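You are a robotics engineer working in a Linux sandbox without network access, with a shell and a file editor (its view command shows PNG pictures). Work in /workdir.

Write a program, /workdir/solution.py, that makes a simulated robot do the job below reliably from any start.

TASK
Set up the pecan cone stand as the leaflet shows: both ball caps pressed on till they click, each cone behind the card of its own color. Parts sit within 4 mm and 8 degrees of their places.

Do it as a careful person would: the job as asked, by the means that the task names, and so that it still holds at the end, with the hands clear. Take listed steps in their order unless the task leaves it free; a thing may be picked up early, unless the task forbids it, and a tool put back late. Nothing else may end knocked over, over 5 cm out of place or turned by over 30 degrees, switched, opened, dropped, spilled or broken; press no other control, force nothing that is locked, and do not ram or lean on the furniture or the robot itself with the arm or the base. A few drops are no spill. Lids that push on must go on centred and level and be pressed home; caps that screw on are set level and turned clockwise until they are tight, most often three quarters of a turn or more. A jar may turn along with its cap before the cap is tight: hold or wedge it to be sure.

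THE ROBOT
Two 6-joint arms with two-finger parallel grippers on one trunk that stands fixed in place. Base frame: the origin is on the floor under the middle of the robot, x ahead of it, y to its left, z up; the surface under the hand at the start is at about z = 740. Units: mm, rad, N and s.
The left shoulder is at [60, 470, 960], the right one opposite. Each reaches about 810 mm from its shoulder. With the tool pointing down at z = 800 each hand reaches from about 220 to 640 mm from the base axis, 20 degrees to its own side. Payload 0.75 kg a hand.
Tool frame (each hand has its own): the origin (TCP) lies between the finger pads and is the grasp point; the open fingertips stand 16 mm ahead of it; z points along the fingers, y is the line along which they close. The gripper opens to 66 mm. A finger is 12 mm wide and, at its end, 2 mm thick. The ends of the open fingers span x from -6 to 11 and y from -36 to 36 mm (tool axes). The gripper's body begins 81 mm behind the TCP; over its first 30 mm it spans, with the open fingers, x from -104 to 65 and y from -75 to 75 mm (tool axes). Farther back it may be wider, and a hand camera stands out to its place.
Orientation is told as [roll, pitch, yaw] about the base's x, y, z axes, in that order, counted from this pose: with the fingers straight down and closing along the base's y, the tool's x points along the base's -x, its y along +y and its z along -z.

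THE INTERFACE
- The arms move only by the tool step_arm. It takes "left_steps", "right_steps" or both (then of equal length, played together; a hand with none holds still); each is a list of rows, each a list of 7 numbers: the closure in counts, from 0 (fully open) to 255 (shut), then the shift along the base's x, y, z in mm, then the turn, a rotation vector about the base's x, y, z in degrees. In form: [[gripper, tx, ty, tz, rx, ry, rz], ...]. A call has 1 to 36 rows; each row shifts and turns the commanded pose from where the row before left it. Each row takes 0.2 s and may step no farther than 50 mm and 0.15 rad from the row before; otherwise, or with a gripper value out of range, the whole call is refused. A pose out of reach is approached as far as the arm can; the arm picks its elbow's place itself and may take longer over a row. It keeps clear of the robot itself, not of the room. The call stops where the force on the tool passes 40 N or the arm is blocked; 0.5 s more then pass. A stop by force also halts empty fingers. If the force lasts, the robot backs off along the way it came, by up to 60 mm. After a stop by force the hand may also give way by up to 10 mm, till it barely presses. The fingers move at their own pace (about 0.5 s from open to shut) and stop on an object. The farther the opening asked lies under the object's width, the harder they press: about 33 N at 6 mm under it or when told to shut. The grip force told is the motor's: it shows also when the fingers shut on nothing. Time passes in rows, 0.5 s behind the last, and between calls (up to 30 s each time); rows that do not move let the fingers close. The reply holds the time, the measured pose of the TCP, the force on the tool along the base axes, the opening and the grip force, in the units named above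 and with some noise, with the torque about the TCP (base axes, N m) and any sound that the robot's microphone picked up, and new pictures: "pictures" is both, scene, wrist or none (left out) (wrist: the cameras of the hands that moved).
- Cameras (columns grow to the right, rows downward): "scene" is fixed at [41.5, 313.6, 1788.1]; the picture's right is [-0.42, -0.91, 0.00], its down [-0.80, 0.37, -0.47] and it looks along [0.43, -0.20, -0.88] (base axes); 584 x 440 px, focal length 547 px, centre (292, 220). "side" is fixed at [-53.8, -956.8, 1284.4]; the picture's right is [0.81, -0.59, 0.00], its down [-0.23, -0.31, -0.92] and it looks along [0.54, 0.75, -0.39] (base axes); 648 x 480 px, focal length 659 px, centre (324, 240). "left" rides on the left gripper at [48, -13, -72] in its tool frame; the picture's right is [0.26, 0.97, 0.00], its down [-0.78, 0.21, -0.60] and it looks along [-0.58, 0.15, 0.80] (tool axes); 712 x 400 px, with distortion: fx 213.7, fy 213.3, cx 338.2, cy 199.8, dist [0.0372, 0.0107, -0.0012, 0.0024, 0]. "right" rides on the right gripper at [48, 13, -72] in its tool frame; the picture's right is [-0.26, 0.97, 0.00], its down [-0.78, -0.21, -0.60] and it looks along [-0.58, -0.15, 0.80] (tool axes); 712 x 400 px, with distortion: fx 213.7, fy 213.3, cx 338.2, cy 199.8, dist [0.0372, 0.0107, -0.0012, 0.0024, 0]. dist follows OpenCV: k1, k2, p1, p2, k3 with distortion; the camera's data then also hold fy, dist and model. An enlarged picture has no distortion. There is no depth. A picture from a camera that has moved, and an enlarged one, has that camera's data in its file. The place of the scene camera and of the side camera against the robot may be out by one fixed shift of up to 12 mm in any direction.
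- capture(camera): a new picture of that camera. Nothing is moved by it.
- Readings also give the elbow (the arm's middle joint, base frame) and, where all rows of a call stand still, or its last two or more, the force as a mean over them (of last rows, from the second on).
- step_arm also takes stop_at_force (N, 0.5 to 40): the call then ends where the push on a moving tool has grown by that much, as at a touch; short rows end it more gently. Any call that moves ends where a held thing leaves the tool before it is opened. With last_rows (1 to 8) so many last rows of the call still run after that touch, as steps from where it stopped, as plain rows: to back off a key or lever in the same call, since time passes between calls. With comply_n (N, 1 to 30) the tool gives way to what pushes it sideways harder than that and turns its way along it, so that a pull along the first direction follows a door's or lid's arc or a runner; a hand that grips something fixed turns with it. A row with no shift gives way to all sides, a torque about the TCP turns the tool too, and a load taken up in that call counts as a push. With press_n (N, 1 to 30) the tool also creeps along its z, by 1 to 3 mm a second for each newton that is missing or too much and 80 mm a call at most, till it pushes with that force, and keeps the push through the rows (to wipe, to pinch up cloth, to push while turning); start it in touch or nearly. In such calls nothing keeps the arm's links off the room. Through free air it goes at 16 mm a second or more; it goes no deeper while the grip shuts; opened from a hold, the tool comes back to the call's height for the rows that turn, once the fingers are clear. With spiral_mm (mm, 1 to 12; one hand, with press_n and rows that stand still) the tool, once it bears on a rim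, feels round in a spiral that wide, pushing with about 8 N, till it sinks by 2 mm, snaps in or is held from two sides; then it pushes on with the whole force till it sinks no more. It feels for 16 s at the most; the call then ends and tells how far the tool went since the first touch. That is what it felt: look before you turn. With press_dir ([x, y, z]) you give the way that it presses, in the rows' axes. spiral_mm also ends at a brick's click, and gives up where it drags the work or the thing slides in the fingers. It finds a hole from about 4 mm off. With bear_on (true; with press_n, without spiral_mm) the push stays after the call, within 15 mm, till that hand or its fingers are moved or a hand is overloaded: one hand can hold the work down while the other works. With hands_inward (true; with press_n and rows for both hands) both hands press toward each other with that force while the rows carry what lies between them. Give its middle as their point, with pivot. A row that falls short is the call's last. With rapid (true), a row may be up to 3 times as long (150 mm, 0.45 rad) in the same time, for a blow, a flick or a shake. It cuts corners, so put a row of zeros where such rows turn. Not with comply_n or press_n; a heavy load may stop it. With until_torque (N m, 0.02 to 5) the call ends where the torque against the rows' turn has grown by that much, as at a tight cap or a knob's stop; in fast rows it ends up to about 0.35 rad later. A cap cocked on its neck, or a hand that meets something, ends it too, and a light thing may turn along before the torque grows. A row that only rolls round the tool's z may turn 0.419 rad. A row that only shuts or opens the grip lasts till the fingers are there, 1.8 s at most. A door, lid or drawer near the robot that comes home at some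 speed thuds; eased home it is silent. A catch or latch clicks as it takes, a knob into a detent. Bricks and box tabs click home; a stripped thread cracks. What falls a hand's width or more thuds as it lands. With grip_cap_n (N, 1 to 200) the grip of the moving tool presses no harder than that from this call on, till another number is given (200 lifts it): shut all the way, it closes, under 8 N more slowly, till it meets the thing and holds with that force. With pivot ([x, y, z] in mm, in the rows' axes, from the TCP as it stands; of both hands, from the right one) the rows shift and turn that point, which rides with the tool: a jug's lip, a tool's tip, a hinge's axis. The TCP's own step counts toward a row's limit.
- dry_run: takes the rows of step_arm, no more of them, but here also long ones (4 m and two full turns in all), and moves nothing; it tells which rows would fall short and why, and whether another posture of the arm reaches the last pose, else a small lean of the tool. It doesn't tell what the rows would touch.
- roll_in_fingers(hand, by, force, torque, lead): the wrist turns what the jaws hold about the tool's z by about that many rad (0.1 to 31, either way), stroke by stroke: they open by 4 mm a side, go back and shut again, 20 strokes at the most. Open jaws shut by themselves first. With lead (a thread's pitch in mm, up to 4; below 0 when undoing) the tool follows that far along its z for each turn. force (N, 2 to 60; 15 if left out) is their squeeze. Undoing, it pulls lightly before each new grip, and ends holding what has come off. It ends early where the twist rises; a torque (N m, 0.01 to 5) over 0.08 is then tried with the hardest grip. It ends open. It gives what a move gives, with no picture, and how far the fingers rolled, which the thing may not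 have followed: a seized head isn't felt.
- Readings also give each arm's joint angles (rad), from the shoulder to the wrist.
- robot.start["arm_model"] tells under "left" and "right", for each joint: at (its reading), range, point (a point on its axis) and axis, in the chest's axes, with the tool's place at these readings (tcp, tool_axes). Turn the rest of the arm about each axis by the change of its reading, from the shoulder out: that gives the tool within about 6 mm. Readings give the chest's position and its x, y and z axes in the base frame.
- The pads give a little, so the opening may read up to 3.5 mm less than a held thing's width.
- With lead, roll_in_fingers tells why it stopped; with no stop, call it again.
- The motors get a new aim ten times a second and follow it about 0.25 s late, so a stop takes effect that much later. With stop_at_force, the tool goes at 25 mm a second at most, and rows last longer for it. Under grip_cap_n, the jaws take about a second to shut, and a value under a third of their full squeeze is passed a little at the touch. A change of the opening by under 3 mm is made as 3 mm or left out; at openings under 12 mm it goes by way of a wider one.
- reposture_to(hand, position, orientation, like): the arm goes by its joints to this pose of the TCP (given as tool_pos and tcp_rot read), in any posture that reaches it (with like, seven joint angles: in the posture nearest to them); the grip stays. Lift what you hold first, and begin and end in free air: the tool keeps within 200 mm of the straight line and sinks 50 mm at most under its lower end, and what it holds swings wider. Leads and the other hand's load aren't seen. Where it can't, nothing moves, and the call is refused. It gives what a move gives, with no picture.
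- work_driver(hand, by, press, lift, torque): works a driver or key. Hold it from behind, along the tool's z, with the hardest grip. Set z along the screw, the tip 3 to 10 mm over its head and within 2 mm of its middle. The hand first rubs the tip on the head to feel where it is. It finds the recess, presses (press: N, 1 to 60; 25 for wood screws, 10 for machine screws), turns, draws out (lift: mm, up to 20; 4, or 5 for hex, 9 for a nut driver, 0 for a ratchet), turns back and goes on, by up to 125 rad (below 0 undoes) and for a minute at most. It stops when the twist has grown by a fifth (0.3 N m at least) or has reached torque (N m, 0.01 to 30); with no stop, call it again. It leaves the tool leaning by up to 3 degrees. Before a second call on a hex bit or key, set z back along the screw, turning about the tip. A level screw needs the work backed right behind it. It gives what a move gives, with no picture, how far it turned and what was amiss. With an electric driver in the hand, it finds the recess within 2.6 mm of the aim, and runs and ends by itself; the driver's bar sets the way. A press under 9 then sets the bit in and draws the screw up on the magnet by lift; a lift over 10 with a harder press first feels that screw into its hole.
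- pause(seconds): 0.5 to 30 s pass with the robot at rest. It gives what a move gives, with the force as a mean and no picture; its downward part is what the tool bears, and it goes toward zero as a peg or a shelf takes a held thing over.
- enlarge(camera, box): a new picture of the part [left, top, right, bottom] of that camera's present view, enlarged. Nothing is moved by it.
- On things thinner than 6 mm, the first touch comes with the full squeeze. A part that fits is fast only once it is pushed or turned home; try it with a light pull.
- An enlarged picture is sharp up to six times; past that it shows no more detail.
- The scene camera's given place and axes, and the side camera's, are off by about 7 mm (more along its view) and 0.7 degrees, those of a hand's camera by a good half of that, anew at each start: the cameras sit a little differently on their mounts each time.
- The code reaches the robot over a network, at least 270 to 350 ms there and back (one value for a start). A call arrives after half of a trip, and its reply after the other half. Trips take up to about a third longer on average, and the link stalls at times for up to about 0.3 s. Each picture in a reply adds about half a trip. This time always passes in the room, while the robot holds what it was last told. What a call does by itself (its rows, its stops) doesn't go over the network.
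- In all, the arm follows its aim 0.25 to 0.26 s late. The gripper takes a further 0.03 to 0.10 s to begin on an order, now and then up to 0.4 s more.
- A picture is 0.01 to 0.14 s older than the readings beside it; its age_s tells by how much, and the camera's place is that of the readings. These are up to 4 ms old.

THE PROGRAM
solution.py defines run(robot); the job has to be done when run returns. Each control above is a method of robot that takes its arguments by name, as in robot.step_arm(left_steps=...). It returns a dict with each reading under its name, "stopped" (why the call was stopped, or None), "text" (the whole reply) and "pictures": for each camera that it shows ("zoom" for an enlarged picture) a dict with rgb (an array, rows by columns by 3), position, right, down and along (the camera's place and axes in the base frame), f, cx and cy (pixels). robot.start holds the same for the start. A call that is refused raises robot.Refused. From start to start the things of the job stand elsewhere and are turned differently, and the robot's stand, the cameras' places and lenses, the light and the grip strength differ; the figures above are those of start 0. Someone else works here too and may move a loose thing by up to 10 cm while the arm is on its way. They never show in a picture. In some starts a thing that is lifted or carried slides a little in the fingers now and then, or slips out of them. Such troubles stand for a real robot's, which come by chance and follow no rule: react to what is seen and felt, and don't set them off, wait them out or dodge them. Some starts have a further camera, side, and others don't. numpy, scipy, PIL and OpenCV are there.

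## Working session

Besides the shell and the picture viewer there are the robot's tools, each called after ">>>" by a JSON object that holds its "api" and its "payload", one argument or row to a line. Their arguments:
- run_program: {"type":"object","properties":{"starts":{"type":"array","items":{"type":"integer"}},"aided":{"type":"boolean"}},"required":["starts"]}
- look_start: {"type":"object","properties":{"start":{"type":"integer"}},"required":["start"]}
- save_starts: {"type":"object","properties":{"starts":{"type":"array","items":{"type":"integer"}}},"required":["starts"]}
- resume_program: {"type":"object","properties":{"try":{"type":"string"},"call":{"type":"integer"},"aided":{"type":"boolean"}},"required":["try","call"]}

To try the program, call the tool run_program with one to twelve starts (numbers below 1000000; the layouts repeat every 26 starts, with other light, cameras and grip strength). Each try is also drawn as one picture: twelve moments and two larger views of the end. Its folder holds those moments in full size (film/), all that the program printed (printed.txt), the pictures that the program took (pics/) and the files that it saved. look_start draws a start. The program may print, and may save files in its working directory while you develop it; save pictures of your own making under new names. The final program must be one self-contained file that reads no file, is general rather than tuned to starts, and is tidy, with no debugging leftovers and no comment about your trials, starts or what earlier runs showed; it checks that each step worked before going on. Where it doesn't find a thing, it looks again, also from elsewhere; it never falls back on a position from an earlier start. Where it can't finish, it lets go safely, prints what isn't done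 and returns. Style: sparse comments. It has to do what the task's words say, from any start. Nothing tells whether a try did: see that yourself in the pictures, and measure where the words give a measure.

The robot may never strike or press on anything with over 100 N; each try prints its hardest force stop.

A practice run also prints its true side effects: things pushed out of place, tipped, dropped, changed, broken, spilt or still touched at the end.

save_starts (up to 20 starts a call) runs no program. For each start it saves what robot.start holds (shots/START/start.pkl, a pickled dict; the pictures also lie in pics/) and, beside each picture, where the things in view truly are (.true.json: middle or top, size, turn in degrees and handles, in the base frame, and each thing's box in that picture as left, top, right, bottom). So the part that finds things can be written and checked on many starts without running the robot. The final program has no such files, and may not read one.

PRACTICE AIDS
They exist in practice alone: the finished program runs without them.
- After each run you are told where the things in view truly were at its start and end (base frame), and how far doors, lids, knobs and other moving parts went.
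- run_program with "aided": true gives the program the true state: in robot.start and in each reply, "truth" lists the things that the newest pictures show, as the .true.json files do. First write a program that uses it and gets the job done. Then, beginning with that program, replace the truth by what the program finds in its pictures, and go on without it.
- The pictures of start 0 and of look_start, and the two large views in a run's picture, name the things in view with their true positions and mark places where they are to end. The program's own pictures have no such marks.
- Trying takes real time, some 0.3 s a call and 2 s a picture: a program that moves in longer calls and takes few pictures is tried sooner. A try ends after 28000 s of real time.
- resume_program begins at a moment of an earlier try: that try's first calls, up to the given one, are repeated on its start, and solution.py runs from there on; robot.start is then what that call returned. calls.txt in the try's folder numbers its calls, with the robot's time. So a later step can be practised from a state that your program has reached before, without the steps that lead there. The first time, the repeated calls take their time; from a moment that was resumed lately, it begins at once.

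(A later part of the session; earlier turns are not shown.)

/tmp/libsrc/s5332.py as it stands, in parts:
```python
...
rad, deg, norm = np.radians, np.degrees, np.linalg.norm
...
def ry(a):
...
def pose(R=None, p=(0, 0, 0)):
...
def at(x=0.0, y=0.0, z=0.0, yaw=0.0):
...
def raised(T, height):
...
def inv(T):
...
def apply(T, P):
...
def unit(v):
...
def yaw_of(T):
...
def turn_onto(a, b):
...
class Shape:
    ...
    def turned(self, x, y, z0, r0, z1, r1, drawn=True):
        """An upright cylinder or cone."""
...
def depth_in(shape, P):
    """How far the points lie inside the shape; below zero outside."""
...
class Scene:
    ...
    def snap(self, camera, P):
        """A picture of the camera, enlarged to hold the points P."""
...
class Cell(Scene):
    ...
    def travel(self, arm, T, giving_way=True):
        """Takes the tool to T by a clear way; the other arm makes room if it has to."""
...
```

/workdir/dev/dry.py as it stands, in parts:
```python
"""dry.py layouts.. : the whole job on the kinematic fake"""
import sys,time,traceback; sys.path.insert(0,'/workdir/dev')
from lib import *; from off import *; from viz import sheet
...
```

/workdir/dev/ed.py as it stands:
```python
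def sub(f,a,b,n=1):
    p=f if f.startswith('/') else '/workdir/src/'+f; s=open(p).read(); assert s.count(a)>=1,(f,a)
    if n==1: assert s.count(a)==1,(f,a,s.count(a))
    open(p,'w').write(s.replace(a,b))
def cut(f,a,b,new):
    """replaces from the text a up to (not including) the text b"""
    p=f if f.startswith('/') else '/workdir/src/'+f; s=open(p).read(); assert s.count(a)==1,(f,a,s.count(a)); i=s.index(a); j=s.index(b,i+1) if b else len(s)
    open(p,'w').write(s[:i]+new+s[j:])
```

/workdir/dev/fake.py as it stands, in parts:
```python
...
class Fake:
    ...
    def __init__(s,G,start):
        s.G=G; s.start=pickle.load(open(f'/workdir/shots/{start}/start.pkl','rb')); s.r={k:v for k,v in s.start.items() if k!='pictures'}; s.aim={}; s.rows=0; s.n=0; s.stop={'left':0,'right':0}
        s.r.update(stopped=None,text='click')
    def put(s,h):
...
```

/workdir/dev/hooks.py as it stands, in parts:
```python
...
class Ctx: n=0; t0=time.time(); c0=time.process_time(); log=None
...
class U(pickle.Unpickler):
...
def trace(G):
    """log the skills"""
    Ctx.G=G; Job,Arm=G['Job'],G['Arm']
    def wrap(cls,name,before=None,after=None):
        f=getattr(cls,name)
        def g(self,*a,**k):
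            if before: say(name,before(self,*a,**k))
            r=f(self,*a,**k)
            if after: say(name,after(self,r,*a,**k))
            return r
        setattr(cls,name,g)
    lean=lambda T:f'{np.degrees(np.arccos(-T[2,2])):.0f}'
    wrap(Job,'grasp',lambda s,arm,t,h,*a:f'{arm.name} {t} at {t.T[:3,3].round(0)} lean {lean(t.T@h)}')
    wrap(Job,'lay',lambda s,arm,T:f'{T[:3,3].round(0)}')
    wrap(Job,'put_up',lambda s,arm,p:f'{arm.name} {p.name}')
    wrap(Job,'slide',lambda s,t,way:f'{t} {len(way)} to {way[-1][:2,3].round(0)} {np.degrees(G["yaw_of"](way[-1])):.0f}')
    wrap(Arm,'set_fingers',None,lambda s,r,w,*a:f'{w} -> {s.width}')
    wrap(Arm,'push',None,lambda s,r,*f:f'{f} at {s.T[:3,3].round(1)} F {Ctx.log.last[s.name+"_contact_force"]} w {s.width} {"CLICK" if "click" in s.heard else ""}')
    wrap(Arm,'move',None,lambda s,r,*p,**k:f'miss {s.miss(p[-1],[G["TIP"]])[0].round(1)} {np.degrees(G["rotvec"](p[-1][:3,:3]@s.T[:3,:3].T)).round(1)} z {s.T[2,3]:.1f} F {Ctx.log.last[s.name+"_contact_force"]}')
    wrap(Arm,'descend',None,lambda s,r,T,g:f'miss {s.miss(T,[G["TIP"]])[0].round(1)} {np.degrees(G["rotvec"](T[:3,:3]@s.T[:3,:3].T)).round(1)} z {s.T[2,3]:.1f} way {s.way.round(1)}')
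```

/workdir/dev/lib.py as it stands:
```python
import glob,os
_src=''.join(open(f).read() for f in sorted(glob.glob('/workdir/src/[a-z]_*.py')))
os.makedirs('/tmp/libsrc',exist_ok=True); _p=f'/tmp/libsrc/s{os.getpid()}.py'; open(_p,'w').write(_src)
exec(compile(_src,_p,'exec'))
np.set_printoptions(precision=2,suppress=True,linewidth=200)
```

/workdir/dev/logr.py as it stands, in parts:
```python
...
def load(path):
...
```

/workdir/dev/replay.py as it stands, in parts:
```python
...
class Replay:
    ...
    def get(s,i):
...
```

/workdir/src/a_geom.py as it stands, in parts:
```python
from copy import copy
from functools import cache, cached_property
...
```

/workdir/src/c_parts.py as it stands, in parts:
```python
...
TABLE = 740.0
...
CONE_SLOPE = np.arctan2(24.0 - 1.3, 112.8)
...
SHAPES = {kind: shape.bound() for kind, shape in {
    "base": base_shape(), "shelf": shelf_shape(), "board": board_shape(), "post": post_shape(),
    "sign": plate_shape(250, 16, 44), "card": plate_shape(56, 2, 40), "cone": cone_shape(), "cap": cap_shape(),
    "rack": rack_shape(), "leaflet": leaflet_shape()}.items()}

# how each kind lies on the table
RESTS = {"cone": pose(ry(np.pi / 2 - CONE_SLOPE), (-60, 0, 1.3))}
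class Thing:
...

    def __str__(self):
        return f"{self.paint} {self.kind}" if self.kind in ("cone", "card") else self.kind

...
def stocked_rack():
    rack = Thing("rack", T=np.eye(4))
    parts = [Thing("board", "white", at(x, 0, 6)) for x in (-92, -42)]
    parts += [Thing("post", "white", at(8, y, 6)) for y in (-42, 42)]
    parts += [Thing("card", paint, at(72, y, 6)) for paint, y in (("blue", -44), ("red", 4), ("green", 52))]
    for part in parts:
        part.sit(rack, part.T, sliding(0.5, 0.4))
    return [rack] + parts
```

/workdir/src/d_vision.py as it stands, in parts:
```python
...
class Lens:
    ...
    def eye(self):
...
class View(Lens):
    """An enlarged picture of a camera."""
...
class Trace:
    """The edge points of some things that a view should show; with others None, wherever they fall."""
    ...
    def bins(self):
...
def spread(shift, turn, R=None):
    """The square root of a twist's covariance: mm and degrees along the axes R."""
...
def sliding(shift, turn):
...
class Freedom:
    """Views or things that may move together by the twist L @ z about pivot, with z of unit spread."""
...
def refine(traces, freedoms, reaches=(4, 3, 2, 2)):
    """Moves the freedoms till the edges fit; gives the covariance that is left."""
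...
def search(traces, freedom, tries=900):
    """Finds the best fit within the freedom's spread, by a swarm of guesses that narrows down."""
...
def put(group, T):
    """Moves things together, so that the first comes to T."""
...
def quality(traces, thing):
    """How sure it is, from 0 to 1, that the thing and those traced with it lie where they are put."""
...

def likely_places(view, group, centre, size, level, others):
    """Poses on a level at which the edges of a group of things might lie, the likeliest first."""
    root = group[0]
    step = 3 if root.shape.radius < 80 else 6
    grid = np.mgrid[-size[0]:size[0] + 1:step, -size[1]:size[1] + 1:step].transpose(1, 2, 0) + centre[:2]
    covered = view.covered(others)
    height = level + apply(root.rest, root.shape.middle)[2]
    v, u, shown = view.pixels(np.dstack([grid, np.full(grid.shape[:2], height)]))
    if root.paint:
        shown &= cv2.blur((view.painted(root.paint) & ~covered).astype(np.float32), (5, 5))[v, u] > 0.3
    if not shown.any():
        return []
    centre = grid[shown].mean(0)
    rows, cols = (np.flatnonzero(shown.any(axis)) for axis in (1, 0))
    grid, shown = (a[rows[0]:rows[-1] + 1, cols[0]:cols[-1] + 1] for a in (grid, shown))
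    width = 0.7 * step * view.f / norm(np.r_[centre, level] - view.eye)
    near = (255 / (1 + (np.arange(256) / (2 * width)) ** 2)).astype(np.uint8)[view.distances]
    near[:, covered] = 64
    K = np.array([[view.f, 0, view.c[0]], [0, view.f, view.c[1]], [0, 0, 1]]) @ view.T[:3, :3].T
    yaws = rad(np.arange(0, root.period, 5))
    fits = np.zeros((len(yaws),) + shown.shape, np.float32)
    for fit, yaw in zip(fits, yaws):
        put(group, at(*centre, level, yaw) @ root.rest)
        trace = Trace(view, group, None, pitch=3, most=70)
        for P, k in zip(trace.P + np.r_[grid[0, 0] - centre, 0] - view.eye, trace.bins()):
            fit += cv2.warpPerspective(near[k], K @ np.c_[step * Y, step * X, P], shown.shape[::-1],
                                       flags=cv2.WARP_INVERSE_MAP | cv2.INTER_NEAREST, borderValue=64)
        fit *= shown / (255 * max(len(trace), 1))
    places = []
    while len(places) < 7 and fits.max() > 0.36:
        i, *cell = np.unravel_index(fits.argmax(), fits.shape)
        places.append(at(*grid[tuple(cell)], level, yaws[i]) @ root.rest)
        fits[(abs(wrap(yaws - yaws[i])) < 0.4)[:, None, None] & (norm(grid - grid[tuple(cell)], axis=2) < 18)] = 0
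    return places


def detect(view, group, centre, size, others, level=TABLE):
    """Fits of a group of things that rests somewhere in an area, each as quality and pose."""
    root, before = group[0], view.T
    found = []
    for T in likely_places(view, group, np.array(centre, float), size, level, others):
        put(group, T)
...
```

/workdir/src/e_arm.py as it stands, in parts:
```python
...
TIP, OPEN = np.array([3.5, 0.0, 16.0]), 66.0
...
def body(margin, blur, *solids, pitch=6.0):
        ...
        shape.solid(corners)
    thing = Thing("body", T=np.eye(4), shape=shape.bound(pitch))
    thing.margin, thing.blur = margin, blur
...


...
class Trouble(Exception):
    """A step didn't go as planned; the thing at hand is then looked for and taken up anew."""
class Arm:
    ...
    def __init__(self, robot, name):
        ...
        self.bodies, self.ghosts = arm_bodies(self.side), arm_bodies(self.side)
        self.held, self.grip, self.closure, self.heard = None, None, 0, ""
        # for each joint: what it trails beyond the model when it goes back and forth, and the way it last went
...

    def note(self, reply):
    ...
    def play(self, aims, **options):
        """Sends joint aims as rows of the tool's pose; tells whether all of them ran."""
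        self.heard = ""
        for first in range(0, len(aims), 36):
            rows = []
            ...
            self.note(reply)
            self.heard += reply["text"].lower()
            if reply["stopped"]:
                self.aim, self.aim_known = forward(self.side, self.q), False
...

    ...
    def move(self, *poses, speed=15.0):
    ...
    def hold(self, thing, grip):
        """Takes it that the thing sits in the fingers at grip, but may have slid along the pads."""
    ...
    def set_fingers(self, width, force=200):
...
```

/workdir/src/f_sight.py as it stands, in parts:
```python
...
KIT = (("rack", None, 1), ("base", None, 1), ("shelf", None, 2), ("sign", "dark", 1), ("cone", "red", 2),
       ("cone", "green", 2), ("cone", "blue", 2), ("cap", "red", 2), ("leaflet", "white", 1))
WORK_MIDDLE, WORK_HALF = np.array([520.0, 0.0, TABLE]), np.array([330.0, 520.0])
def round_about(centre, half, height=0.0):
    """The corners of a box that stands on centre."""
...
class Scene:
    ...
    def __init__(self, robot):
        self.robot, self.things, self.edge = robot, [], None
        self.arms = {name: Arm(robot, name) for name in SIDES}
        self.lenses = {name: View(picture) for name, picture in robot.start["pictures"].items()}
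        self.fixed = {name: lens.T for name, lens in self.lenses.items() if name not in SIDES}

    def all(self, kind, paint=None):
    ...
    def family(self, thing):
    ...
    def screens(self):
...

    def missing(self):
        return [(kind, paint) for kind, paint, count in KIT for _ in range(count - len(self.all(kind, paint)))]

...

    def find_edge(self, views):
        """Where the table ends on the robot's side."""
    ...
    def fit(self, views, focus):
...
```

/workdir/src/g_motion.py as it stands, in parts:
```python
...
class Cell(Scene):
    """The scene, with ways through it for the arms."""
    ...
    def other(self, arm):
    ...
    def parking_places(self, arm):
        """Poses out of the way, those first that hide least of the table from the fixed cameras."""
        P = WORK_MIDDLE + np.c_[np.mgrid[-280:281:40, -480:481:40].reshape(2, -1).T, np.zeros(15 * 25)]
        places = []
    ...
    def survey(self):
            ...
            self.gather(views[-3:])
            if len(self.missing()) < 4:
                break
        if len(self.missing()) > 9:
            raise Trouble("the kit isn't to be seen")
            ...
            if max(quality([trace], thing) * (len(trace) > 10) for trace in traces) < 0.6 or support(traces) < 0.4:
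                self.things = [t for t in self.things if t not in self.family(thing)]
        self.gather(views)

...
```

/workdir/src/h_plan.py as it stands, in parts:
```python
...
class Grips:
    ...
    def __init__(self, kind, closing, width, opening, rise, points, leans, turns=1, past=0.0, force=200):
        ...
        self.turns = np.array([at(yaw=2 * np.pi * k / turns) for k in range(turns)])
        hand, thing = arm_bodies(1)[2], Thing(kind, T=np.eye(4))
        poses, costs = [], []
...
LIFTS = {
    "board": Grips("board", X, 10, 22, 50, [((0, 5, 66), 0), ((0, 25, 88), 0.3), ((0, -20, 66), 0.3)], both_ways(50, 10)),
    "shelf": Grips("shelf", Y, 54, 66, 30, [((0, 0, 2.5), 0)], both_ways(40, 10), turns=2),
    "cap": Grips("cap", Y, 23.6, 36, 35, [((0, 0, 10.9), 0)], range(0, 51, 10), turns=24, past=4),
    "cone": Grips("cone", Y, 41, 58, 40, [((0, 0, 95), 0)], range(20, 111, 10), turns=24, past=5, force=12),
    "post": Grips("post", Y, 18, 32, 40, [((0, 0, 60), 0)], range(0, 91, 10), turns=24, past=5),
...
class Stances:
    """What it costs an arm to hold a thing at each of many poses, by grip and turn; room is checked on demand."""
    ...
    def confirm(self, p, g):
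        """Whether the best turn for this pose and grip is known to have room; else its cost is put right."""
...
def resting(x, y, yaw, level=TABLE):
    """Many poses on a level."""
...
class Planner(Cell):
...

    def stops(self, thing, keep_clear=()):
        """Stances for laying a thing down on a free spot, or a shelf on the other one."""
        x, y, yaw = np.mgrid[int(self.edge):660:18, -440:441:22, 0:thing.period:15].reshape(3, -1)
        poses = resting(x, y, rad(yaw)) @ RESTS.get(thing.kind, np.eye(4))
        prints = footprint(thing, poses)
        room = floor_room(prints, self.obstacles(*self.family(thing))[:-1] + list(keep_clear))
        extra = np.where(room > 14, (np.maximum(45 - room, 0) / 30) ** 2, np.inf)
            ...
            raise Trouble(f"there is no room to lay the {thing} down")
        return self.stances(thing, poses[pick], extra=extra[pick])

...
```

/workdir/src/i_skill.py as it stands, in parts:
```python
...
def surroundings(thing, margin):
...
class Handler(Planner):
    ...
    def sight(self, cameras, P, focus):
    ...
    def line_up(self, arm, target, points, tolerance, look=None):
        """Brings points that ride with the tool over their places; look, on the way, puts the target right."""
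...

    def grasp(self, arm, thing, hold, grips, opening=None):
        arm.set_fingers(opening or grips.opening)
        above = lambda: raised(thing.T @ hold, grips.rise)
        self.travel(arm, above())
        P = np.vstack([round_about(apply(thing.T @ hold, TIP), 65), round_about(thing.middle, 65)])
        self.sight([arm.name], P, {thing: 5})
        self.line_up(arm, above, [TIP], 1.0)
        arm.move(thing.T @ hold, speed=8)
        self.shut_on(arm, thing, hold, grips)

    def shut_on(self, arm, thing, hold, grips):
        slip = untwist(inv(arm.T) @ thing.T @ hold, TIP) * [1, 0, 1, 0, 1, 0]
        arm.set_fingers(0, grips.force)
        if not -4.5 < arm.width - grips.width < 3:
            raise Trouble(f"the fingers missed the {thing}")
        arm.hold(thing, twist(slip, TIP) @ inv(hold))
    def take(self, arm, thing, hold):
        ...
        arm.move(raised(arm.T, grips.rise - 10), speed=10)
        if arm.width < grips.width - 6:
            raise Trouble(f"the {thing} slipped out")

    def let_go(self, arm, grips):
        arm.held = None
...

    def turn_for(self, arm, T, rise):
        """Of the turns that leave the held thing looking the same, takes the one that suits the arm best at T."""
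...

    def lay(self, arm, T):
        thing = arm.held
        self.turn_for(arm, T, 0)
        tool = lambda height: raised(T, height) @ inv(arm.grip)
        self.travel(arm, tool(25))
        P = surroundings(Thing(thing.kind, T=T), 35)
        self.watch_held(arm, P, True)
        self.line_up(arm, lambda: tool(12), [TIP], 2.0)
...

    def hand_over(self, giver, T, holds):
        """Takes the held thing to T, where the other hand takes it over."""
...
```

View /tmp/a.png

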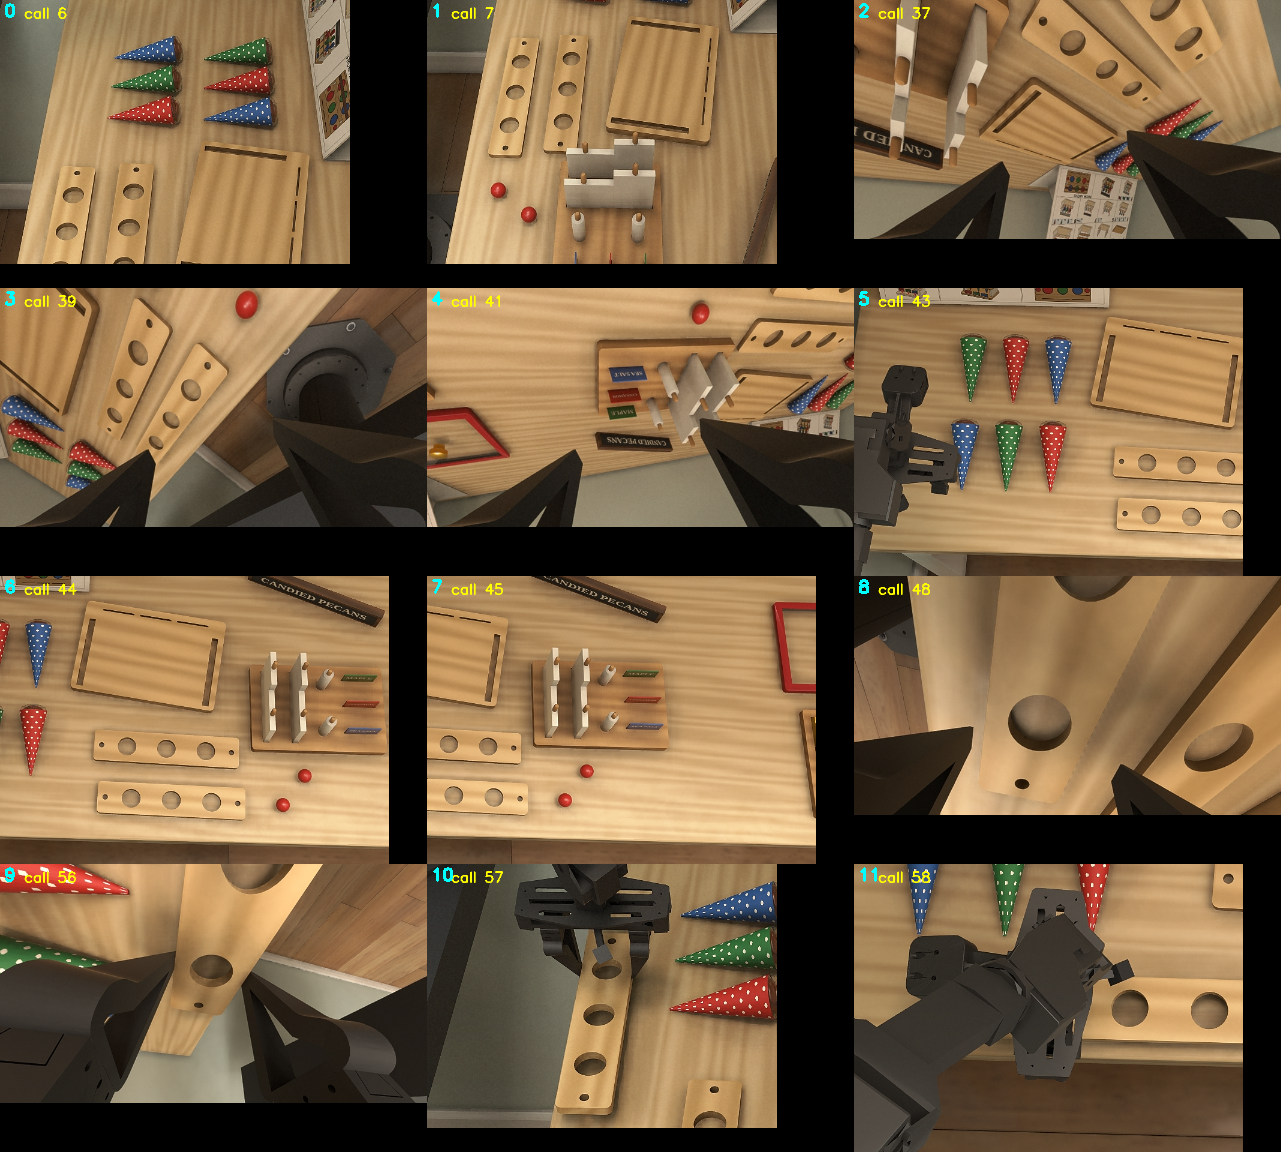

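```bash
cd /workdir
cat > /tmp/e4.py <<'E'
import sys; sys.path.insert(0,'/workdir/dev')
from ed import *
# ---- parts
cut('c_parts.py','# how each kind lies on the table','    def __str__','''# the ways in which things lie on the table, the usual one first, each with the turn (degrees) that changes nothing
UPRIGHT = np.eye(4)
RESTS = {"cone": [(pose(ry(np.pi / 2 - CONE_SLOPE), (-60, 0, 1.3)), 360)], "cap": [(UPRIGHT, 1)],
         "shelf": [(UPRIGHT, 180)], "sign": [(UPRIGHT, 180)], "post": [(UPRIGHT, 1), (pose(ry(np.pi / 2), (-42, 0, 9)), 360)]}


class Thing:
    def __init__(self, kind, paint=None, T=UPRIGHT, shape=None):
        self.kind, self.paint, self.T = kind, paint, T
        self.shape = shape or SHAPES[kind]
        self.rests = RESTS.get(kind, [(UPRIGHT, 360)])
        # what it sits on or in, its place there, and the spread of its pose about that place and a pivot
        self.on, self.seat, self.play, self.pivot = None, None, None, self.shape.middle
        self.blur, self.margin = 0.2, 0.0

''')
sub('c_parts.py','rack = Thing("rack", T=np.eye(4))','rack = Thing("rack")')
# ---- vision
cut('d_vision.py','def likely_places','    root = group[0]\n    step','''def likely_places(view, group, rest, period, centre, size, others):
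    """Poses on the table at which the edges of a group of things might lie, the likeliest first."""
''')
sub('d_vision.py','height = level + apply(root.rest, root.shape.middle)[2]','height = TABLE + apply(rest, root.shape.middle)[2]')
sub('d_vision.py','np.r_[centre, level]','np.r_[centre, TABLE]')
sub('d_vision.py','np.arange(0, root.period, 5)','np.arange(0, period, 5)')
sub('d_vision.py','at(*centre, level, yaw) @ root.rest','at(*centre, TABLE, yaw) @ rest')
sub('d_vision.py','at(*grid[tuple(cell)], level, yaws[i]) @ root.rest','at(*grid[tuple(cell)], TABLE, yaws[i]) @ rest')
cut('d_vision.py','def detect(',None,'''def rate(views, group, T, others):
    """Fits a group of things to the views, sliding it from the pose T; gives how sure that is, and the pose."""
    put(group, T)
    root, before = group[0], [view.T for view in views]
    freedoms = [Freedom(group, sliding(5, 4), root.middle)]
    for view in views:
        ray = turn_onto(Z, unit(root.middle - view.eye))
        freedoms.append(Freedom([view], spread((0.7, 0.7, view.doubt[0]), view.doubt[1], ray), root.middle))
    refine([Trace(view, group, others, most=150) for view in views], freedoms, (6, 4, 3))
    traces = [Trace(view, group, others, most=9999) for view in views]
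    refine(traces, freedoms, (3, 2))
    sure = quality(traces, root) * min(1, 0.45 + share_shown(traces))
    for view, T in zip(views, before):
        view.T = T
    return sure, root.T


def share_shown(traces):
    """How much of their things the best of these traces holds."""
    return max(len(t) / max(len(Trace(t.view, t.things, None, most=9999)), 1) for t in traces)


def overlaps(thing, others):
    core = apply(thing.T, thing.shape.middle + 0.6 * (thing.shape.wires - thing.shape.middle))
    return any(depth_in(other.shape, apply(inv(other.T), core)).max() > 1 for other in others)


def detect(views, group, centre, size, others):
    """The best fit of a group of things that rests somewhere in an area of the table: how sure it is, and the pose."""
    root, before = group[0], group[0].T
    fits = [rate([view], group, T, others) for view in views for rest in root.rests
            for T in likely_places(view, group, *rest, np.array(centre, float), size, others)]
    best, tried = (0.0, before), []
    for sure, T in sorted(fits, key=lambda fit: -fit[0]):
        put(group, T)
        if sure > 0.55 and len(tried) < 5 and not overlaps(root, others) and all(abs(T - S).max() > 1 for S in tried):
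            tried.append(T)
            best = max(best, rate(views, group, T, others), key=lambda fit: fit[0])
    put(group, before)
    return best
''')
# ---- scene
cut('f_sight.py','KIT = (','WORK_MIDDLE','''KIT = (("base", None, 1), ("shelf", None, 2), ("sign", "dark", 1), ("cone", "red", 2), ("cone", "green", 2),
       ("cone", "blue", 2), ("cap", "red", 2), ("leaflet", "white", 1))
''')
sub('f_sight.py','''        self.robot, self.things, self.edge = robot, [], None
''','''        self.robot, self.things, self.edge = robot, [], None
        # each thing that has yet to be found, with those that sit on it
        self.lost = [stocked_rack()] + [[Thing(kind, paint)] for kind, paint, count in KIT for _ in range(count)]
''')
cut('f_sight.py','    def missing(self):','    def find_edge','''    def lose(self, thing):
        group = self.family(thing)
        self.things, thing.on = [t for t in self.things if t not in group], None
        self.lost.append(group)

    def gather(self, views, centre=WORK_MIDDLE, half=WORK_HALF):
        """Adds those of the lost things that show in the views."""
        for group in list(self.lost):
            sure, T = detect(views, group, centre, half, self.things)
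            if sure > 0.68:
                put(group, T)
                self.lost.remove(group)
                self.things += group

    def review(self, views, sought=None):
        """Looks anew for the things that the views should show and hardly do; gives those that have moved or gone."""
        changed = []
        for thing in sorted(self.things, key=lambda t: t.on is not None):
            if thing not in self.things or thing.kind == "leaflet" or isinstance(thing.on, Arm):
                continue
            group, before, middle = self.family(thing), thing.T, thing.middle
            others = [t for t in self.things if t not in group]
            traces = [Trace(view, group, others, most=9999) for view in views]
            enough = 0.85 if thing is sought else 0.6
            if quality(traces, thing) > enough or share_shown(traces) < 0.3 or sum(map(len, traces)) < 12:
                continue
            stays = rate(views, group, before, others)
            moved = detect(views, group, middle, (140, 140), others) if stays[0] < enough else stays
            if moved[0] > max(0.68, stays[0] + 0.05):
                put(group, moved[1])
                thing.on = None
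            else:
                put(group, stays[1] if thing.on is None and stays[0] > 0.68 else before)
            if max(moved[0], stays[0]) < 0.3 and thing.on is None:
                self.lose(thing)
            if thing not in self.things or norm(thing.middle - middle) > 8:
                changed.append(thing)
        return changed

''')
sub('g_motion.py','len(self.missing()) < 4','len(self.lost) < 4')
sub('g_motion.py','len(self.missing()) > 9','len(self.lost) > 9')
sub('g_motion.py','''                self.things = [t for t in self.things if t not in self.family(thing)]
''','''                self.lose(thing)
''')
sub('h_plan.py','''        x, y, yaw = np.mgrid[int(self.edge):660:18, -440:441:22, 0:thing.period:15].reshape(3, -1)
        poses = resting(x, y, rad(yaw)) @ RESTS.get(thing.kind, np.eye(4))''','''        rest, period = thing.rests[0]
        x, y, yaw = np.mgrid[int(self.edge):660:18, -440:441:22, 0:period:15].reshape(3, -1)
        poses = resting(x, y, rad(yaw)) @ rest''')
sub('h_plan.py','Thing(kind, T=np.eye(4))','Thing(kind)')
sub('e_arm.py','Thing("body", T=np.eye(4), shape=','Thing("body", shape=')
E
python3 /tmp/e4.py; cat > /tmp/c3.py <<'E'
import sys,glob,time; sys.path.insert(0,'/workdir/dev')
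from lib import *
from replay import Replay
import json
for s in sys.argv[1:]:
    r=Replay(s); c=Cell(r); t0=time.time()
    views=[View(r.get(i)['pictures']['zoom'],'scene') for i in range(12) if r.L[i][0]=='enlarge'][:3]
    i0=[i for i in range(12) if r.L[i][0]=='enlarge'][0]
    for a in c.arms.values(): a.note(r.get(i0-1))
    for v in views: v.doubt=(12.,.5); v.screens=[copy(p) for p in c.screens()]
    c.gather(views)
    print(s,f'{time.time()-t0:.0f}s','lost',[str(g[0]) for g in c.lost],[(t.kind,t.middle[:2].round(0).tolist()) for t in c.things if t.on is None],flush=True)
E
export OMP_NUM_THREADS=1; python3 /tmp/c3.py 022_start29 022_start30 & python3 /tmp/c3.py 022_start0 022_start27; wait
```

```text
022_start29 46s lost ['shelf', 'cap', 'cap'] [('rack', [466.0, -233.0]), ('base', [585.0, 14.0]), ('shelf', [400.0, 47.0]), ('sign', [703.0, -188.0]), ('cone', [407.0, 277.0]), ('cone', [567.0, 355.0]), ('cone', [406.0, 354.0]), ('cone', [567.0, 432.0]), ('cone', [568.0, 278.0]), ('cone', [406.0, 431.0]), ('leaflet', [567.0, 397.0])]
022_start0 53s lost [] [('rack', [540.0, -234.0]), ('base', [613.0, 56.0]), ('shelf', [461.0, 39.0]), ('shelf', [373.0, 54.0]), ('sign', [540.0, -434.0]), ('cone', [633.0, 320.0]), ('cone', [471.0, 242.0]), ('cone', [472.0, 318.0]), ('cone', [631.0, 396.0]), ('cone', [634.0, 243.0]), ('cone', [469.0, 395.0]), ('cap', [391.0, -287.0]), ('cap', [376.0, -120.0]), ('leaflet', [660.0, 392.0])]
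022_start30 44s lost [] [('rack', [510.0, -186.0]), ('base', [605.0, 107.0]), ('shelf', [344.0, 69.0]), ('shelf', [433.0, 77.0]), ('sign', [725.0, -192.0]), ('cone', [443.0, 309.0]), ('cone', [603.0, 382.0]), ('cone', [444.0, 384.0]), ('cone', [605.0, 458.0]), ('cone', [603.0, 307.0]), ('cone', [444.0, 460.0]), ('cap', [339.0, -118.0]), ('cap', [390.0, -158.0]), ('leaflet', [811.0, 423.0])]
022_start27 47s lost [] [('rack', [529.0, -226.0]), ('base', [581.0, 63.0]), ('shelf', [425.0, 52.0]), ('shelf', [317.0, 120.0]), ('sign', [781.0, -265.0]), ('cone', [588.0, 319.0]), ('cone', [431.0, 242.0]), ('cone', [588.0, 393.0]), ('cone', [431.0, 316.0]), ('cone', [588.0, 244.0]), ('cone', [431.0, 391.0]), ('cap', [312.0, -244.0]), ('cap', [334.0, -74.0]), ('leaflet', [413.0, 342.0])]
```

```bash
cd /workdir; cat > /tmp/e5.py <<'E'
import sys; sys.path.insert(0,'/workdir/dev')
from ed import *
cut('d_vision.py','def overlaps(',None,'''def overlaps(a, b):
    cores = (apply(inv(other.T) @ one.T, 0.6 * one.shape.wires + 0.4 * one.shape.middle) for one, other in ((a, b), (b, a)))
    return any(depth_in(other.shape, core).max() > 1 for other, core in zip((b, a), cores))


def detect(views, group, centre, size, others):
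    """The best fit of a group of things that rests somewhere in an area of the table: how sure it is, and the pose."""
    root, before = group[0], group[0].T
    places = [(*place, view) for view in views for rest in root.rests
              for place in likely_places(view, group, *rest, np.array(centre, float), size, others)]
    best = 0.0, before
    for _, T, view in sorted(places, key=lambda place: -place[0]):
        sure, T = rate([view], group, T, others)
        if sure > max(0.55, best[0] - 0.05) and not any(overlaps(root, other) for other in others):
            best = max(best, rate(views, group, T, others), key=lambda fit: fit[0])
        if best[0] > 0.88:
            break
    put(group, before)
    return best
''')
sub('d_vision.py','places.append(at(*grid[tuple(cell)], TABLE, yaws[i]) @ rest)','places.append((fits.max(), at(*grid[tuple(cell)], TABLE, yaws[i]) @ rest))')
sub('d_vision.py','might lie, the likeliest first.','might lie, each with how likely it is.')
E
python3 /tmp/e5.py; export OMP_NUM_THREADS=1; python3 /tmp/c3.py 022_start29 022_start30 & python3 /tmp/c3.py 022_start0 022_start27; wait
```

```text
022_start29 41s lost ['shelf', 'cap', 'cap', 'leaflet'] [('rack', [466.0, -233.0]), ('base', [585.0, 14.0]), ('shelf', [400.0, 47.0]), ('sign', [703.0, -188.0]), ('cone', [407.0, 277.0]), ('cone', [567.0, 355.0]), ('cone', [567.0, 432.0]), ('cone', [406.0, 354.0]), ('cone', [406.0, 431.0]), ('cone', [568.0, 278.0])]
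022_start0 46s lost ['leaflet'] [('rack', [540.0, -234.0]), ('base', [613.0, 56.0]), ('shelf', [461.0, 39.0]), ('shelf', [373.0, 54.0]), ('sign', [540.0, -434.0]), ('cone', [633.0, 320.0]), ('cone', [471.0, 242.0]), ('cone', [472.0, 318.0]), ('cone', [631.0, 396.0]), ('cone', [634.0, 243.0]), ('cone', [469.0, 395.0]), ('cap', [376.0, -120.0]), ('cap', [391.0, -287.0])]
022_start30 35s lost [] [('rack', [510.0, -186.0]), ('base', [605.0, 107.0]), ('shelf', [344.0, 69.0]), ('shelf', [433.0, 77.0]), ('sign', [725.0, -192.0]), ('cone', [443.0, 309.0]), ('cone', [603.0, 382.0]), ('cone', [605.0, 458.0]), ('cone', [444.0, 384.0]), ('cone', [444.0, 460.0]), ('cone', [603.0, 307.0]), ('cap', [339.0, -118.0]), ('cap', [390.0, -158.0]), ('leaflet', [811.0, 423.0])]
022_start27 40s lost ['leaflet'] [('rack', [529.0, -226.0]), ('base', [581.0, 63.0]), ('shelf', [317.0, 120.0]), ('shelf', [425.0, 52.0]), ('sign', [781.0, -265.0]), ('cone', [588.0, 319.0]), ('cone', [431.0, 242.0]), ('cone', [588.0, 393.0]), ('cone', [431.0, 316.0]), ('cone', [588.0, 244.0]), ('cone', [431.0, 391.0]), ('cap', [334.0, -74.0]), ('cap', [312.0, -244.0])]
```

```bash
cd /workdir; export OMP_NUM_THREADS=1; cat > /tmp/c1.py <<'E'
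import sys,glob,json; sys.path.insert(0,'/workdir/dev')
from lib import *
import hooks,pickle
hooks.Ctx.G=globals()
for s in (0,27,29,30):
    f=sorted(glob.glob(f'/workdir/runs/022_start{s}/ck/*.pkl'),key=lambda f:int(f.split('/')[-1][:-4]))[0]
    job=hooks.U(open(f,'rb')).load()
    print(s,[(t.kind,t.middle.round(0),t.T[:3,3].round(0),round(deg(yaw_of(t.T)))) for t in job.things if t.kind in('leaflet',)])
S=pickle.load(open('/workdir/dev/scenes.pkl','rb'))
for n in range(26): print(n,[(T[:2,3].round(0),round(deg(yaw_of(T)))) for k,p,T in S[n]['things'] if k=='leaflet'],end='; ')
E
python3 /tmp/c1.py; python3 -m cProfile -s cumtime /tmp/c3.py 022_start0 | head -40 | cut -c1-150
```

```text
0 [('leaflet', array([815., 318., 870.]), array([735., 311., 740.]), -85)]
27 [('leaflet', array([834., 405., 870.]), array([754., 405., 740.]), -90)]
29 [('leaflet', array([740., 326., 870.]), array([660., 333., 740.]), -95)]
30 [('leaflet', array([818., 428., 870.]), array([738., 428., 740.]), -90)]
0 [(array([702., 301.]), -85)]; 1 [(array([714., 375.]), -91)]; 2 [(array([677., 283.]), -82)]; 3 [(array([ 845., -444.]), 90)]; 4 [(array([779., 435.]), -90)]; 5 [(array([662., 292.]), -88)]; 6 [(array([734., 368.]), -88)]; 7 [(array([712., 353.]), -91)]; 8 [(array([675., 331.]), -90)]; 9 [(array([656., 383.]), -88)]; 10 [(array([723., 326.]), -91)]; 11 [(array([717., 381.]), -91)]; 12 [(array([661., 241.]), -87)]; 13 [(array([732., 381.]), -90)]; 14 [(array([704., 294.]), -91)]; 15 [(array([653., 291.]), -86)]; 16 [(array([732., 340.]), -91)]; 17 [(array([753., 351.]), -84)]; 18 [(array([ 840., -123.]), 90)]; 19 [(array([663., 411.]), -89)]; 20 [(array([726., 364.]), -91)]; 21 [(array([725., 380.]), -90)]; 22 [(array([685., 313.]), -91)]; 23 [(array([669., 384.]), -90)]; 24 [(array([625.,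 331.]), -90)]; 25 [(array([700., 374.]), -90)]; 022_start0 55s lost ['leaflet'] [('rack', [540.0, -234.0]), ('base', [613.0, 56.0]), ('shelf', [461.0, 39.0]), ('shelf', [373.0, 54.0]), ('sign', [540
         9142561 function calls (9121869 primitive calls) in 57.288 seconds

   Ordered by: cumulative time

   ncalls  tottime  percall  cumtime  percall filename:lineno(function)
    416/1    0.007    0.000   57.344   57.344 {built-in method builtins.exec}
        1    0.007    0.007   57.344   57.344 c3.py:1(<module>)
        1    0.001    0.001   55.151   55.151 s5396.py:1141(gather)
       14    0.009    0.001   55.149    3.939 s5396.py:789(detect)
       42    6.779    0.161   51.263    1.221 s5396.py:726(likely_places)
   136782   23.101    0.000   23.101    0.000 {warpPerspective}
     2403    1.189    0.000   14.097    0.006 s5396.py:513(__init__)
   156918    5.210    0.000    6.914    0.000 _index_tricks_impl.py:344(__getitem__)
     3999    1.477    0.000    4.310    0.001 s5396.py:181(seen_from)
    22985    2.265    0.000    4.179    0.000 s5396.py:235(hides)
      105    0.021    0.000    3.760    0.036 s5396.py:762(rate)
     3926    0.179    0.000    3.492    0.001 s5396.py:502(in_sight)
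       63    0.009    0.000    2.741    0.044 __init__.py:1(<module>)
    522/3    0.006    0.000    1.710    0.570 <frozen importlib._bootstrap>:1349(_find_and_load)
    521/3    0.004    0.000    1.710    0.570 <frozen importlib._bootstrap>:1304(_find_and_load_unlocked)
    500/3    0.004    0.000    1.709    0.570 <frozen importlib._bootstrap>:911(_load_unlocked)
    401/3    0.002    0.000    1.708    0.569 <frozen importlib._bootstrap_external>:1017(exec_module)
   1233/8    0.008    0.000    1.708    0.213 <frozen importlib._bootstrap>:480(_call_with_frames_removed)
        1    0.002    0.002    1.704    1.704 lib.py:1(<module>)
   157030    1.694    0.000    1.694    0.000 {method 'reduce' of 'numpy.ufunc' objects}
      210    0.110    0.001    1.638    0.008 s5396.py:630(refine)
        1    0.002    0.002    1.547    1.547 s5396.py:1(<module>)
    55309    0.613    0.000    1.173    0.000 _linalg.py:2623(norm)
     6012    0.349    0.000    1.170    0.000 numeric.py:1556(cross)
     2118    0.064    0.000    1.110    0.001 s5396.py:700(put)
     3669    0.091    0.000    0.950    0.000 s5396.py:65(squared_up)
     3395    0.249    0.000    0.924    0.000 s5396.py:540(update)
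        3    0.000    0.000    0.797    0.266 functools.py:1009(__get__)
        3    0.001    0.000    0.797    0.266 s5396.py:464(distances)
        3    0.258    0.086    0.796    0.265 s5396.py:404(edge_distances)
     3669    0.529    0.000    0.776    0.000 _linalg.py:1689(svd)
      744    0.290    0.000    0.733    0.001 s5396.py:560(measure)
    59301    0.114    0.000    0.723    0.000 fromnumeric.py:51(_wrapfunc)
    18525    0.205    0.000    0.687    0.000 numeric.py:1482(moveaxis)
```

```bash
cd /workdir; cat > /tmp/e6.py <<'E'
import sys; sys.path.insert(0,'/workdir/dev')
from ed import *
cut('d_vision.py','    places = [(*place, view) for view','    put(group, before)\n    return best','''    places = ((view, T) for view in views for rest in root.rests
              for T in likely_places(view, group, *rest, np.array(centre, float), size, others))
    best = 0.0, before
    for view, T in places:
        sure, T = rate([view], group, T, others)
        if sure > max(0.55, best[0] - 0.05) and not any(overlaps(root, other) for other in others):
            best = max(best, rate(views, group, T, others), key=lambda fit: fit[0])
        if best[0] > 0.88:
            break
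''')
sub('d_vision.py','places.append((fits.max(), at(*grid[tuple(cell)], TABLE, yaws[i]) @ rest))','places.append(at(*grid[tuple(cell)], TABLE, yaws[i]) @ rest)')
sub('d_vision.py','might lie, each with how likely it is.','might lie, the likeliest first.')
sub('d_vision.py','''        for P, k in zip(trace.P + np.r_[grid[0, 0] - centre, 0] - view.eye, trace.bins()):
            fit += cv2.warpPerspective(near[k], K @ np.c_[step * Y, step * X, P], shown.shape[::-1],
                                       flags=cv2.WARP_INVERSE_MAP | cv2.INTER_NEAREST, borderValue=64)''','''        for P, k in zip(trace.P + np.r_[grid[0, 0] - centre, 0] - view.eye, trace.bins()):
            onto_grid[:, 2] = K @ P
            fit += cv2.warpPerspective(near[k], onto_grid, shown.shape[::-1],
                                       flags=cv2.WARP_INVERSE_MAP | cv2.INTER_NEAREST, borderValue=64)''')
sub('d_vision.py','''    yaws = rad(np.arange(0, period, 5))''','''    onto_grid = step * K[:, [1, 0, 2]]
    yaws = rad(np.arange(0, period, 5))''')

# ---- arm: refusals and sounds
sub('e_arm.py','''        self.heard = ""
        for first''','''        self.snapped = False
        for first''')
sub('e_arm.py','self.held, self.grip, self.closure, self.heard = None, None, 0, ""','self.held, self.grip, self.closure, self.snapped = None, None, 0, False')
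sub('e_arm.py','''            self.heard += reply["text"].lower()
''','''            self.snapped |= bool(re.search("heard:.*(snap|click)", reply["text"]))
''')
sub('a_geom.py','from copy import copy','import re\nfrom copy import copy')
sub('/workdir/dev/hooks.py','"CLICK" if "click" in s.heard else ""','"SNAP" if s.snapped else ""')
sub('/workdir/dev/fake.py',"text='click'","text='heard: snap'")
E
python3 /tmp/e6.py; export OMP_NUM_THREADS=1; python3 /tmp/c3.py 022_start29 & python3 /tmp/c3.py 022_start0; wait
cat > /tmp/c4.py <<'E'
import sys,glob,time; sys.path.insert(0,'/workdir/dev')
from lib import *
import hooks; from replay import Replay; from viz import *
hooks.Ctx.G=globals(); r=hooks.Ctx.log=Replay('022_start30',47)
job=hooks.U(open('/workdir/runs/022_start30/ck/45.pkl','rb')).load(); job.lost=[]
for t in job.things: t.rests=RESTS.get(t.kind,[(UPRIGHT,360)])
arm=job.arms['left']; arm.note(r.get(47))
v=job.snap('left',[arm.T[:3,3]]); shelf=min(job.all('shelf'),key=lambda t:t.middle[0]); print(shelf.middle)
print(job.fit([v],{shelf:5}),shelf.middle); t0=time.time()
print([str(t) for t in job.review([v],shelf)],shelf.middle,time.time()-t0,rate([v],[shelf],shelf.T,job.things)[0])
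E
python3 /tmp/c4.py
```

```text
022_start29 24s lost ['shelf', 'cap', 'cap', 'leaflet'] [('rack', [466.0, -233.0]), ('base', [585.0, 14.0]), ('shelf', [400.0, 47.0]), ('sign', [703.0, -188.0]), ('cone', [407.0, 277.0]), ('cone', [567.0, 355.0]), ('cone', [567.0, 432.0]), ('cone', [406.0, 354.0]), ('cone', [406.0, 431.0]), ('cone', [568.0, 278.0])]
022_start0 28s lost ['leaflet'] [('rack', [540.0, -234.0]), ('base', [613.0, 56.0]), ('shelf', [461.0, 39.0]), ('shelf', [373.0, 54.0]), ('sign', [540.0, -434.0]), ('cone', [633.0, 320.0]), ('cone', [471.0, 242.0]), ('cone', [472.0, 318.0]), ('cone', [631.0, 396.0]), ('cone', [634.0, 243.0]), ('cone', [469.0, 395.0]), ('cap', [376.0, -120.0]), ('cap', [391.0, -287.0])]
[354.07  64.16 745.  ]
[0.786694969299877] [349.    63.58 745.  ]
[] [349.    63.57 745.  ] 0.6760854721069336 0.7559270899159625
```

```bash
cd /workdir; cat > /tmp/e7.py <<'E'
import sys; sys.path.insert(0,'/workdir/dev')
from ed import *
cut('d_vision.py','    refine([Trace(view, group, others, most=150) for view in views]','def overlaps','''    for reaches in ((6, 4, 3), (3, 2)):
        traces = [Trace(view, group, others, most=150) for view in views]
        refine(traces, freedoms, reaches)
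    sure = quality(traces, root) * min(1, 0.45 + share_shown(views, group, others))
    for view, T in zip(views, before):
        view.T = T
    return sure, root.T


def share_shown(views, group, others):
    """How much of a group of things the best of the views shows."""
    count = lambda view, screens: len(Trace(view, group, screens, most=9999))
    return max(count(view, others) / max(count(view, None), 20) for view in views)


''')
cut('f_sight.py','            traces = [Trace(view, group, others, most=9999)','            if moved[0] >','''            traces = [Trace(view, group, others, most=150) for view in views]
            enough = 0.95 if thing is sought else 0.6
            if quality(traces, thing) > enough or share_shown(views, group, others) < 0.3:
                continue
            stays = rate(views, group, before, others)
            moved = detect(views, group, middle, (140, 140), others) if stays[0] < enough else stays
''')
sub('f_sight.py','''            if moved[0] > max(0.68, stays[0] + 0.05):
                put(group, moved[1])
                thing.on = None
            else:
                put(group, stays[1] if thing.on is None and stays[0] > 0.68 else before)
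            if max(moved[0], stays[0]) < 0.3 and thing.on is None:
                self.lose(thing)
            if thing not in self.things or norm(thing.middle - middle) > 8:
                changed.append(thing)
''','''            sure, T = moved if moved[0] > stays[0] + 0.04 else stays
            put(group, T)
            if sure > 0.68 and abs(apply(T, thing.shape.middle) - middle).max() + turned(thing, before) > 6:
                thing.on = None
                changed.append(thing)
            else:
                put(group, before)
                if sure < 0.3 and thing.on is None:
                    self.lose(thing)
                    changed.append(thing)
''')
E
echo
```

```text
(no output)
```

```bash
cd /workdir; cat > /tmp/e7.py <<'E'
import sys; sys.path.insert(0,'/workdir/dev')
from ed import *
cut('d_vision.py','    refine([Trace(view, group, others, most=150) for view in views]','def overlaps','''    for reaches in ((6, 4, 3), (3, 2)):
        traces = [Trace(view, group, others, most=150) for view in views]
        refine(traces, freedoms, reaches)
    sure = quality(traces, root) * min(1, 0.45 + share_shown(views, group, others))
    for view, T in zip(views, before):
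        view.T = T
    return sure, root.T


def share_shown(views, group, others):
    """How much of a group of things the best of the views shows."""
    count = lambda view, screens: len(Trace(view, group, screens, most=9999))
    return max(count(view, others) / max(count(view, None), 20) for view in views)


''')
cut('f_sight.py','    def review(self','    def find_edge','''    def review(self, views, sought=None):
        """Looks anew for the things that the views should show and hardly do; gives those that have moved or gone."""
        changed = []
        for thing in sorted(self.things, key=lambda t: t.on is not None):
            if thing not in self.things or thing.kind == "leaflet" or isinstance(thing.on, Arm):
                continue
            group, before, middle = self.family(thing), thing.T, thing.middle
            others = [t for t in self.things if t not in group]
            sure = quality([Trace(view, group, others, most=150) for view in views], thing)
            if sure > (0.93 if thing is sought else 0.6) or share_shown(views, group, others) < 0.3:
                continue
            near, T = rate(views, group, before, others)
            shifted = thing.on is None and norm(thing.middle - middle) > 4 and near > max(sure + 0.1, 0.68)
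            far, S = detect(views, group, middle, (140, 140), others)
            if far > max(near + 0.04, 0.68):
                put(group, S)
                thing.on = None
            elif not shifted:
                put(group, before)
                if max(sure, near) > 0.3 or thing.on is not None:
                    continue
                self.lose(thing)
            changed.append(thing)
        return changed

''')

# ---- skills
cut('i_skill.py','    def grasp(self','    def shut_on','''    def grasp(self, arm, thing, hold, grips, opening=None):
        arm.set_fingers(opening or grips.opening)
        above = lambda: raised(thing.T @ hold, grips.rise)
        self.travel(arm, above())
        close = self.snap(arm.name, np.vstack([round_about(apply(thing.T @ hold, TIP), 65), surroundings(thing, 25)]))
        sure, = self.fit([close], {thing: 5})
        for moved in self.review([close] + [self.snap(camera, round_about(thing.middle, 210)) for camera in self.fixed], thing):
            raise Trouble(f"the {moved} isn't where it was")
        if sure < 0.45:
            raise Trouble(f"the {thing} isn't to be seen where it should be")
        self.line_up(arm, above, [TIP], 1.0)
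        arm.move(thing.T @ hold, speed=8)
        self.shut_on(arm, thing, hold, grips)

''')
cut('i_skill.py','    def turn_for(self','    def lay(self','''    def best_stance(self, arm, poses, rise, extra=0.0):
        """Of these poses for the held thing and of the turns that leave it looking the same, takes the handiest."""
        grips = copy(LIFTS[arm.held.kind])
        grips.poses, grips.costs = inv(arm.grip)[None], np.zeros(1)
        stances = Stances(self, arm, arm.held, poses, grips, max(rise, grips.rise), extra)
        while stances.best.min() < np.inf:
            p = stances.best.argmin()
            if stances.confirm(p, 0):
                arm.hold(arm.held, inv(stances.hold(p, 0)))
                return poses[p]
        raise Trouble(f"the {arm.held} sits awkwardly in the fingers")

    def watch_held(self, arm, P, others=(), play=3):
        self.sight([arm.name, *self.fixed], P, {arm.held: play, **{t: play for t in others}})

''')
sub('i_skill.py','        self.turn_for(arm, T, 0)\n','        self.best_stance(arm, [T], 0)\n')
sub('i_skill.py','self.watch_held(arm, P, True)','self.watch_held(arm, P)')
sub('i_skill.py','''        if arm.width < grips.width - 6:
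            raise Trouble(f"the {thing} slipped out")

''','''
''')
sub('i_skill.py','''    def hand_over(self''','''    def set_aside(self, arm):
        poses, extra = self.free_spots(arm.held)
        self.lay(arm, self.best_stance(arm, poses, 0, extra))

    def hand_over(self''')
sub('h_plan.py','''    def stops(self, thing, keep_clear=()):
        """Stances for laying a thing down on a free spot, or a shelf on the other one."""''','''    def stops(self, thing, keep_clear=()):
        poses, extra = self.free_spots(thing, keep_clear)
        return self.stances(thing, poses, extra=extra)

    def free_spots(self, thing, keep_clear=()):
        """Poses in which a thing can be laid down on the table, or a shelf on the other one, and what each costs."""''')
sub('h_plan.py','        return self.stances(thing, poses[pick], extra=extra[pick])','        return poses[pick], extra[pick]')
E
python3 /tmp/e7.py; grep -n "held\b" src/*.py | grep -v "arm.held" | head; sed -n '/def follow/,/def straight/p' src/e_arm.py
```

```text
src/e_arm.py:112:        self.held, self.grip, self.closure, self.snapped = None, None, 0, False
src/e_arm.py:130:        if self.held:
src/e_arm.py:131:            self.held.T = self.T @ self.grip
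src/e_arm.py:238:        self.held, self.grip, tool = thing, grip, inv(grip)
src/i_skill.py:61:        """Of these poses for the held thing and of the turns that leave it looking the same, takes the handiest."""
src/i_skill.py:72:    def watch_held(self, arm, P, others=(), play=3):
src/i_skill.py:81:        self.watch_held(arm, P)
src/i_skill.py:96:        """Takes the held thing to T, where the other hand takes it over."""
src/i_skill.py:97:        thing, taker, grips = giver.held, self.other(giver), LIFTS[giver.held.kind]
src/i_skill.py:110:        giver.held = None
    def follow(self, path, learn=0.0):
        """Runs through joint readings, and learns that share of what the joints still lack at the end."""
        aims, before = [], self.q
        for q in path:
            self.way = np.clip(self.way + (q - before) / REVERSAL, -1, 1)
            aims.append(self.aim_for(q))
            before = q
        if not self.play(aims + aims[-1:]):
            raise Trouble(f"the {self.name} arm was stopped")
        shares = learn * (0.65 + 0.35 * np.outer([-1, 1], self.way))
        self.trail = np.clip(self.trail + shares * (path[-1] - self.q), -0.012, 0.012)

    def straight(self, A, B, speed):
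```

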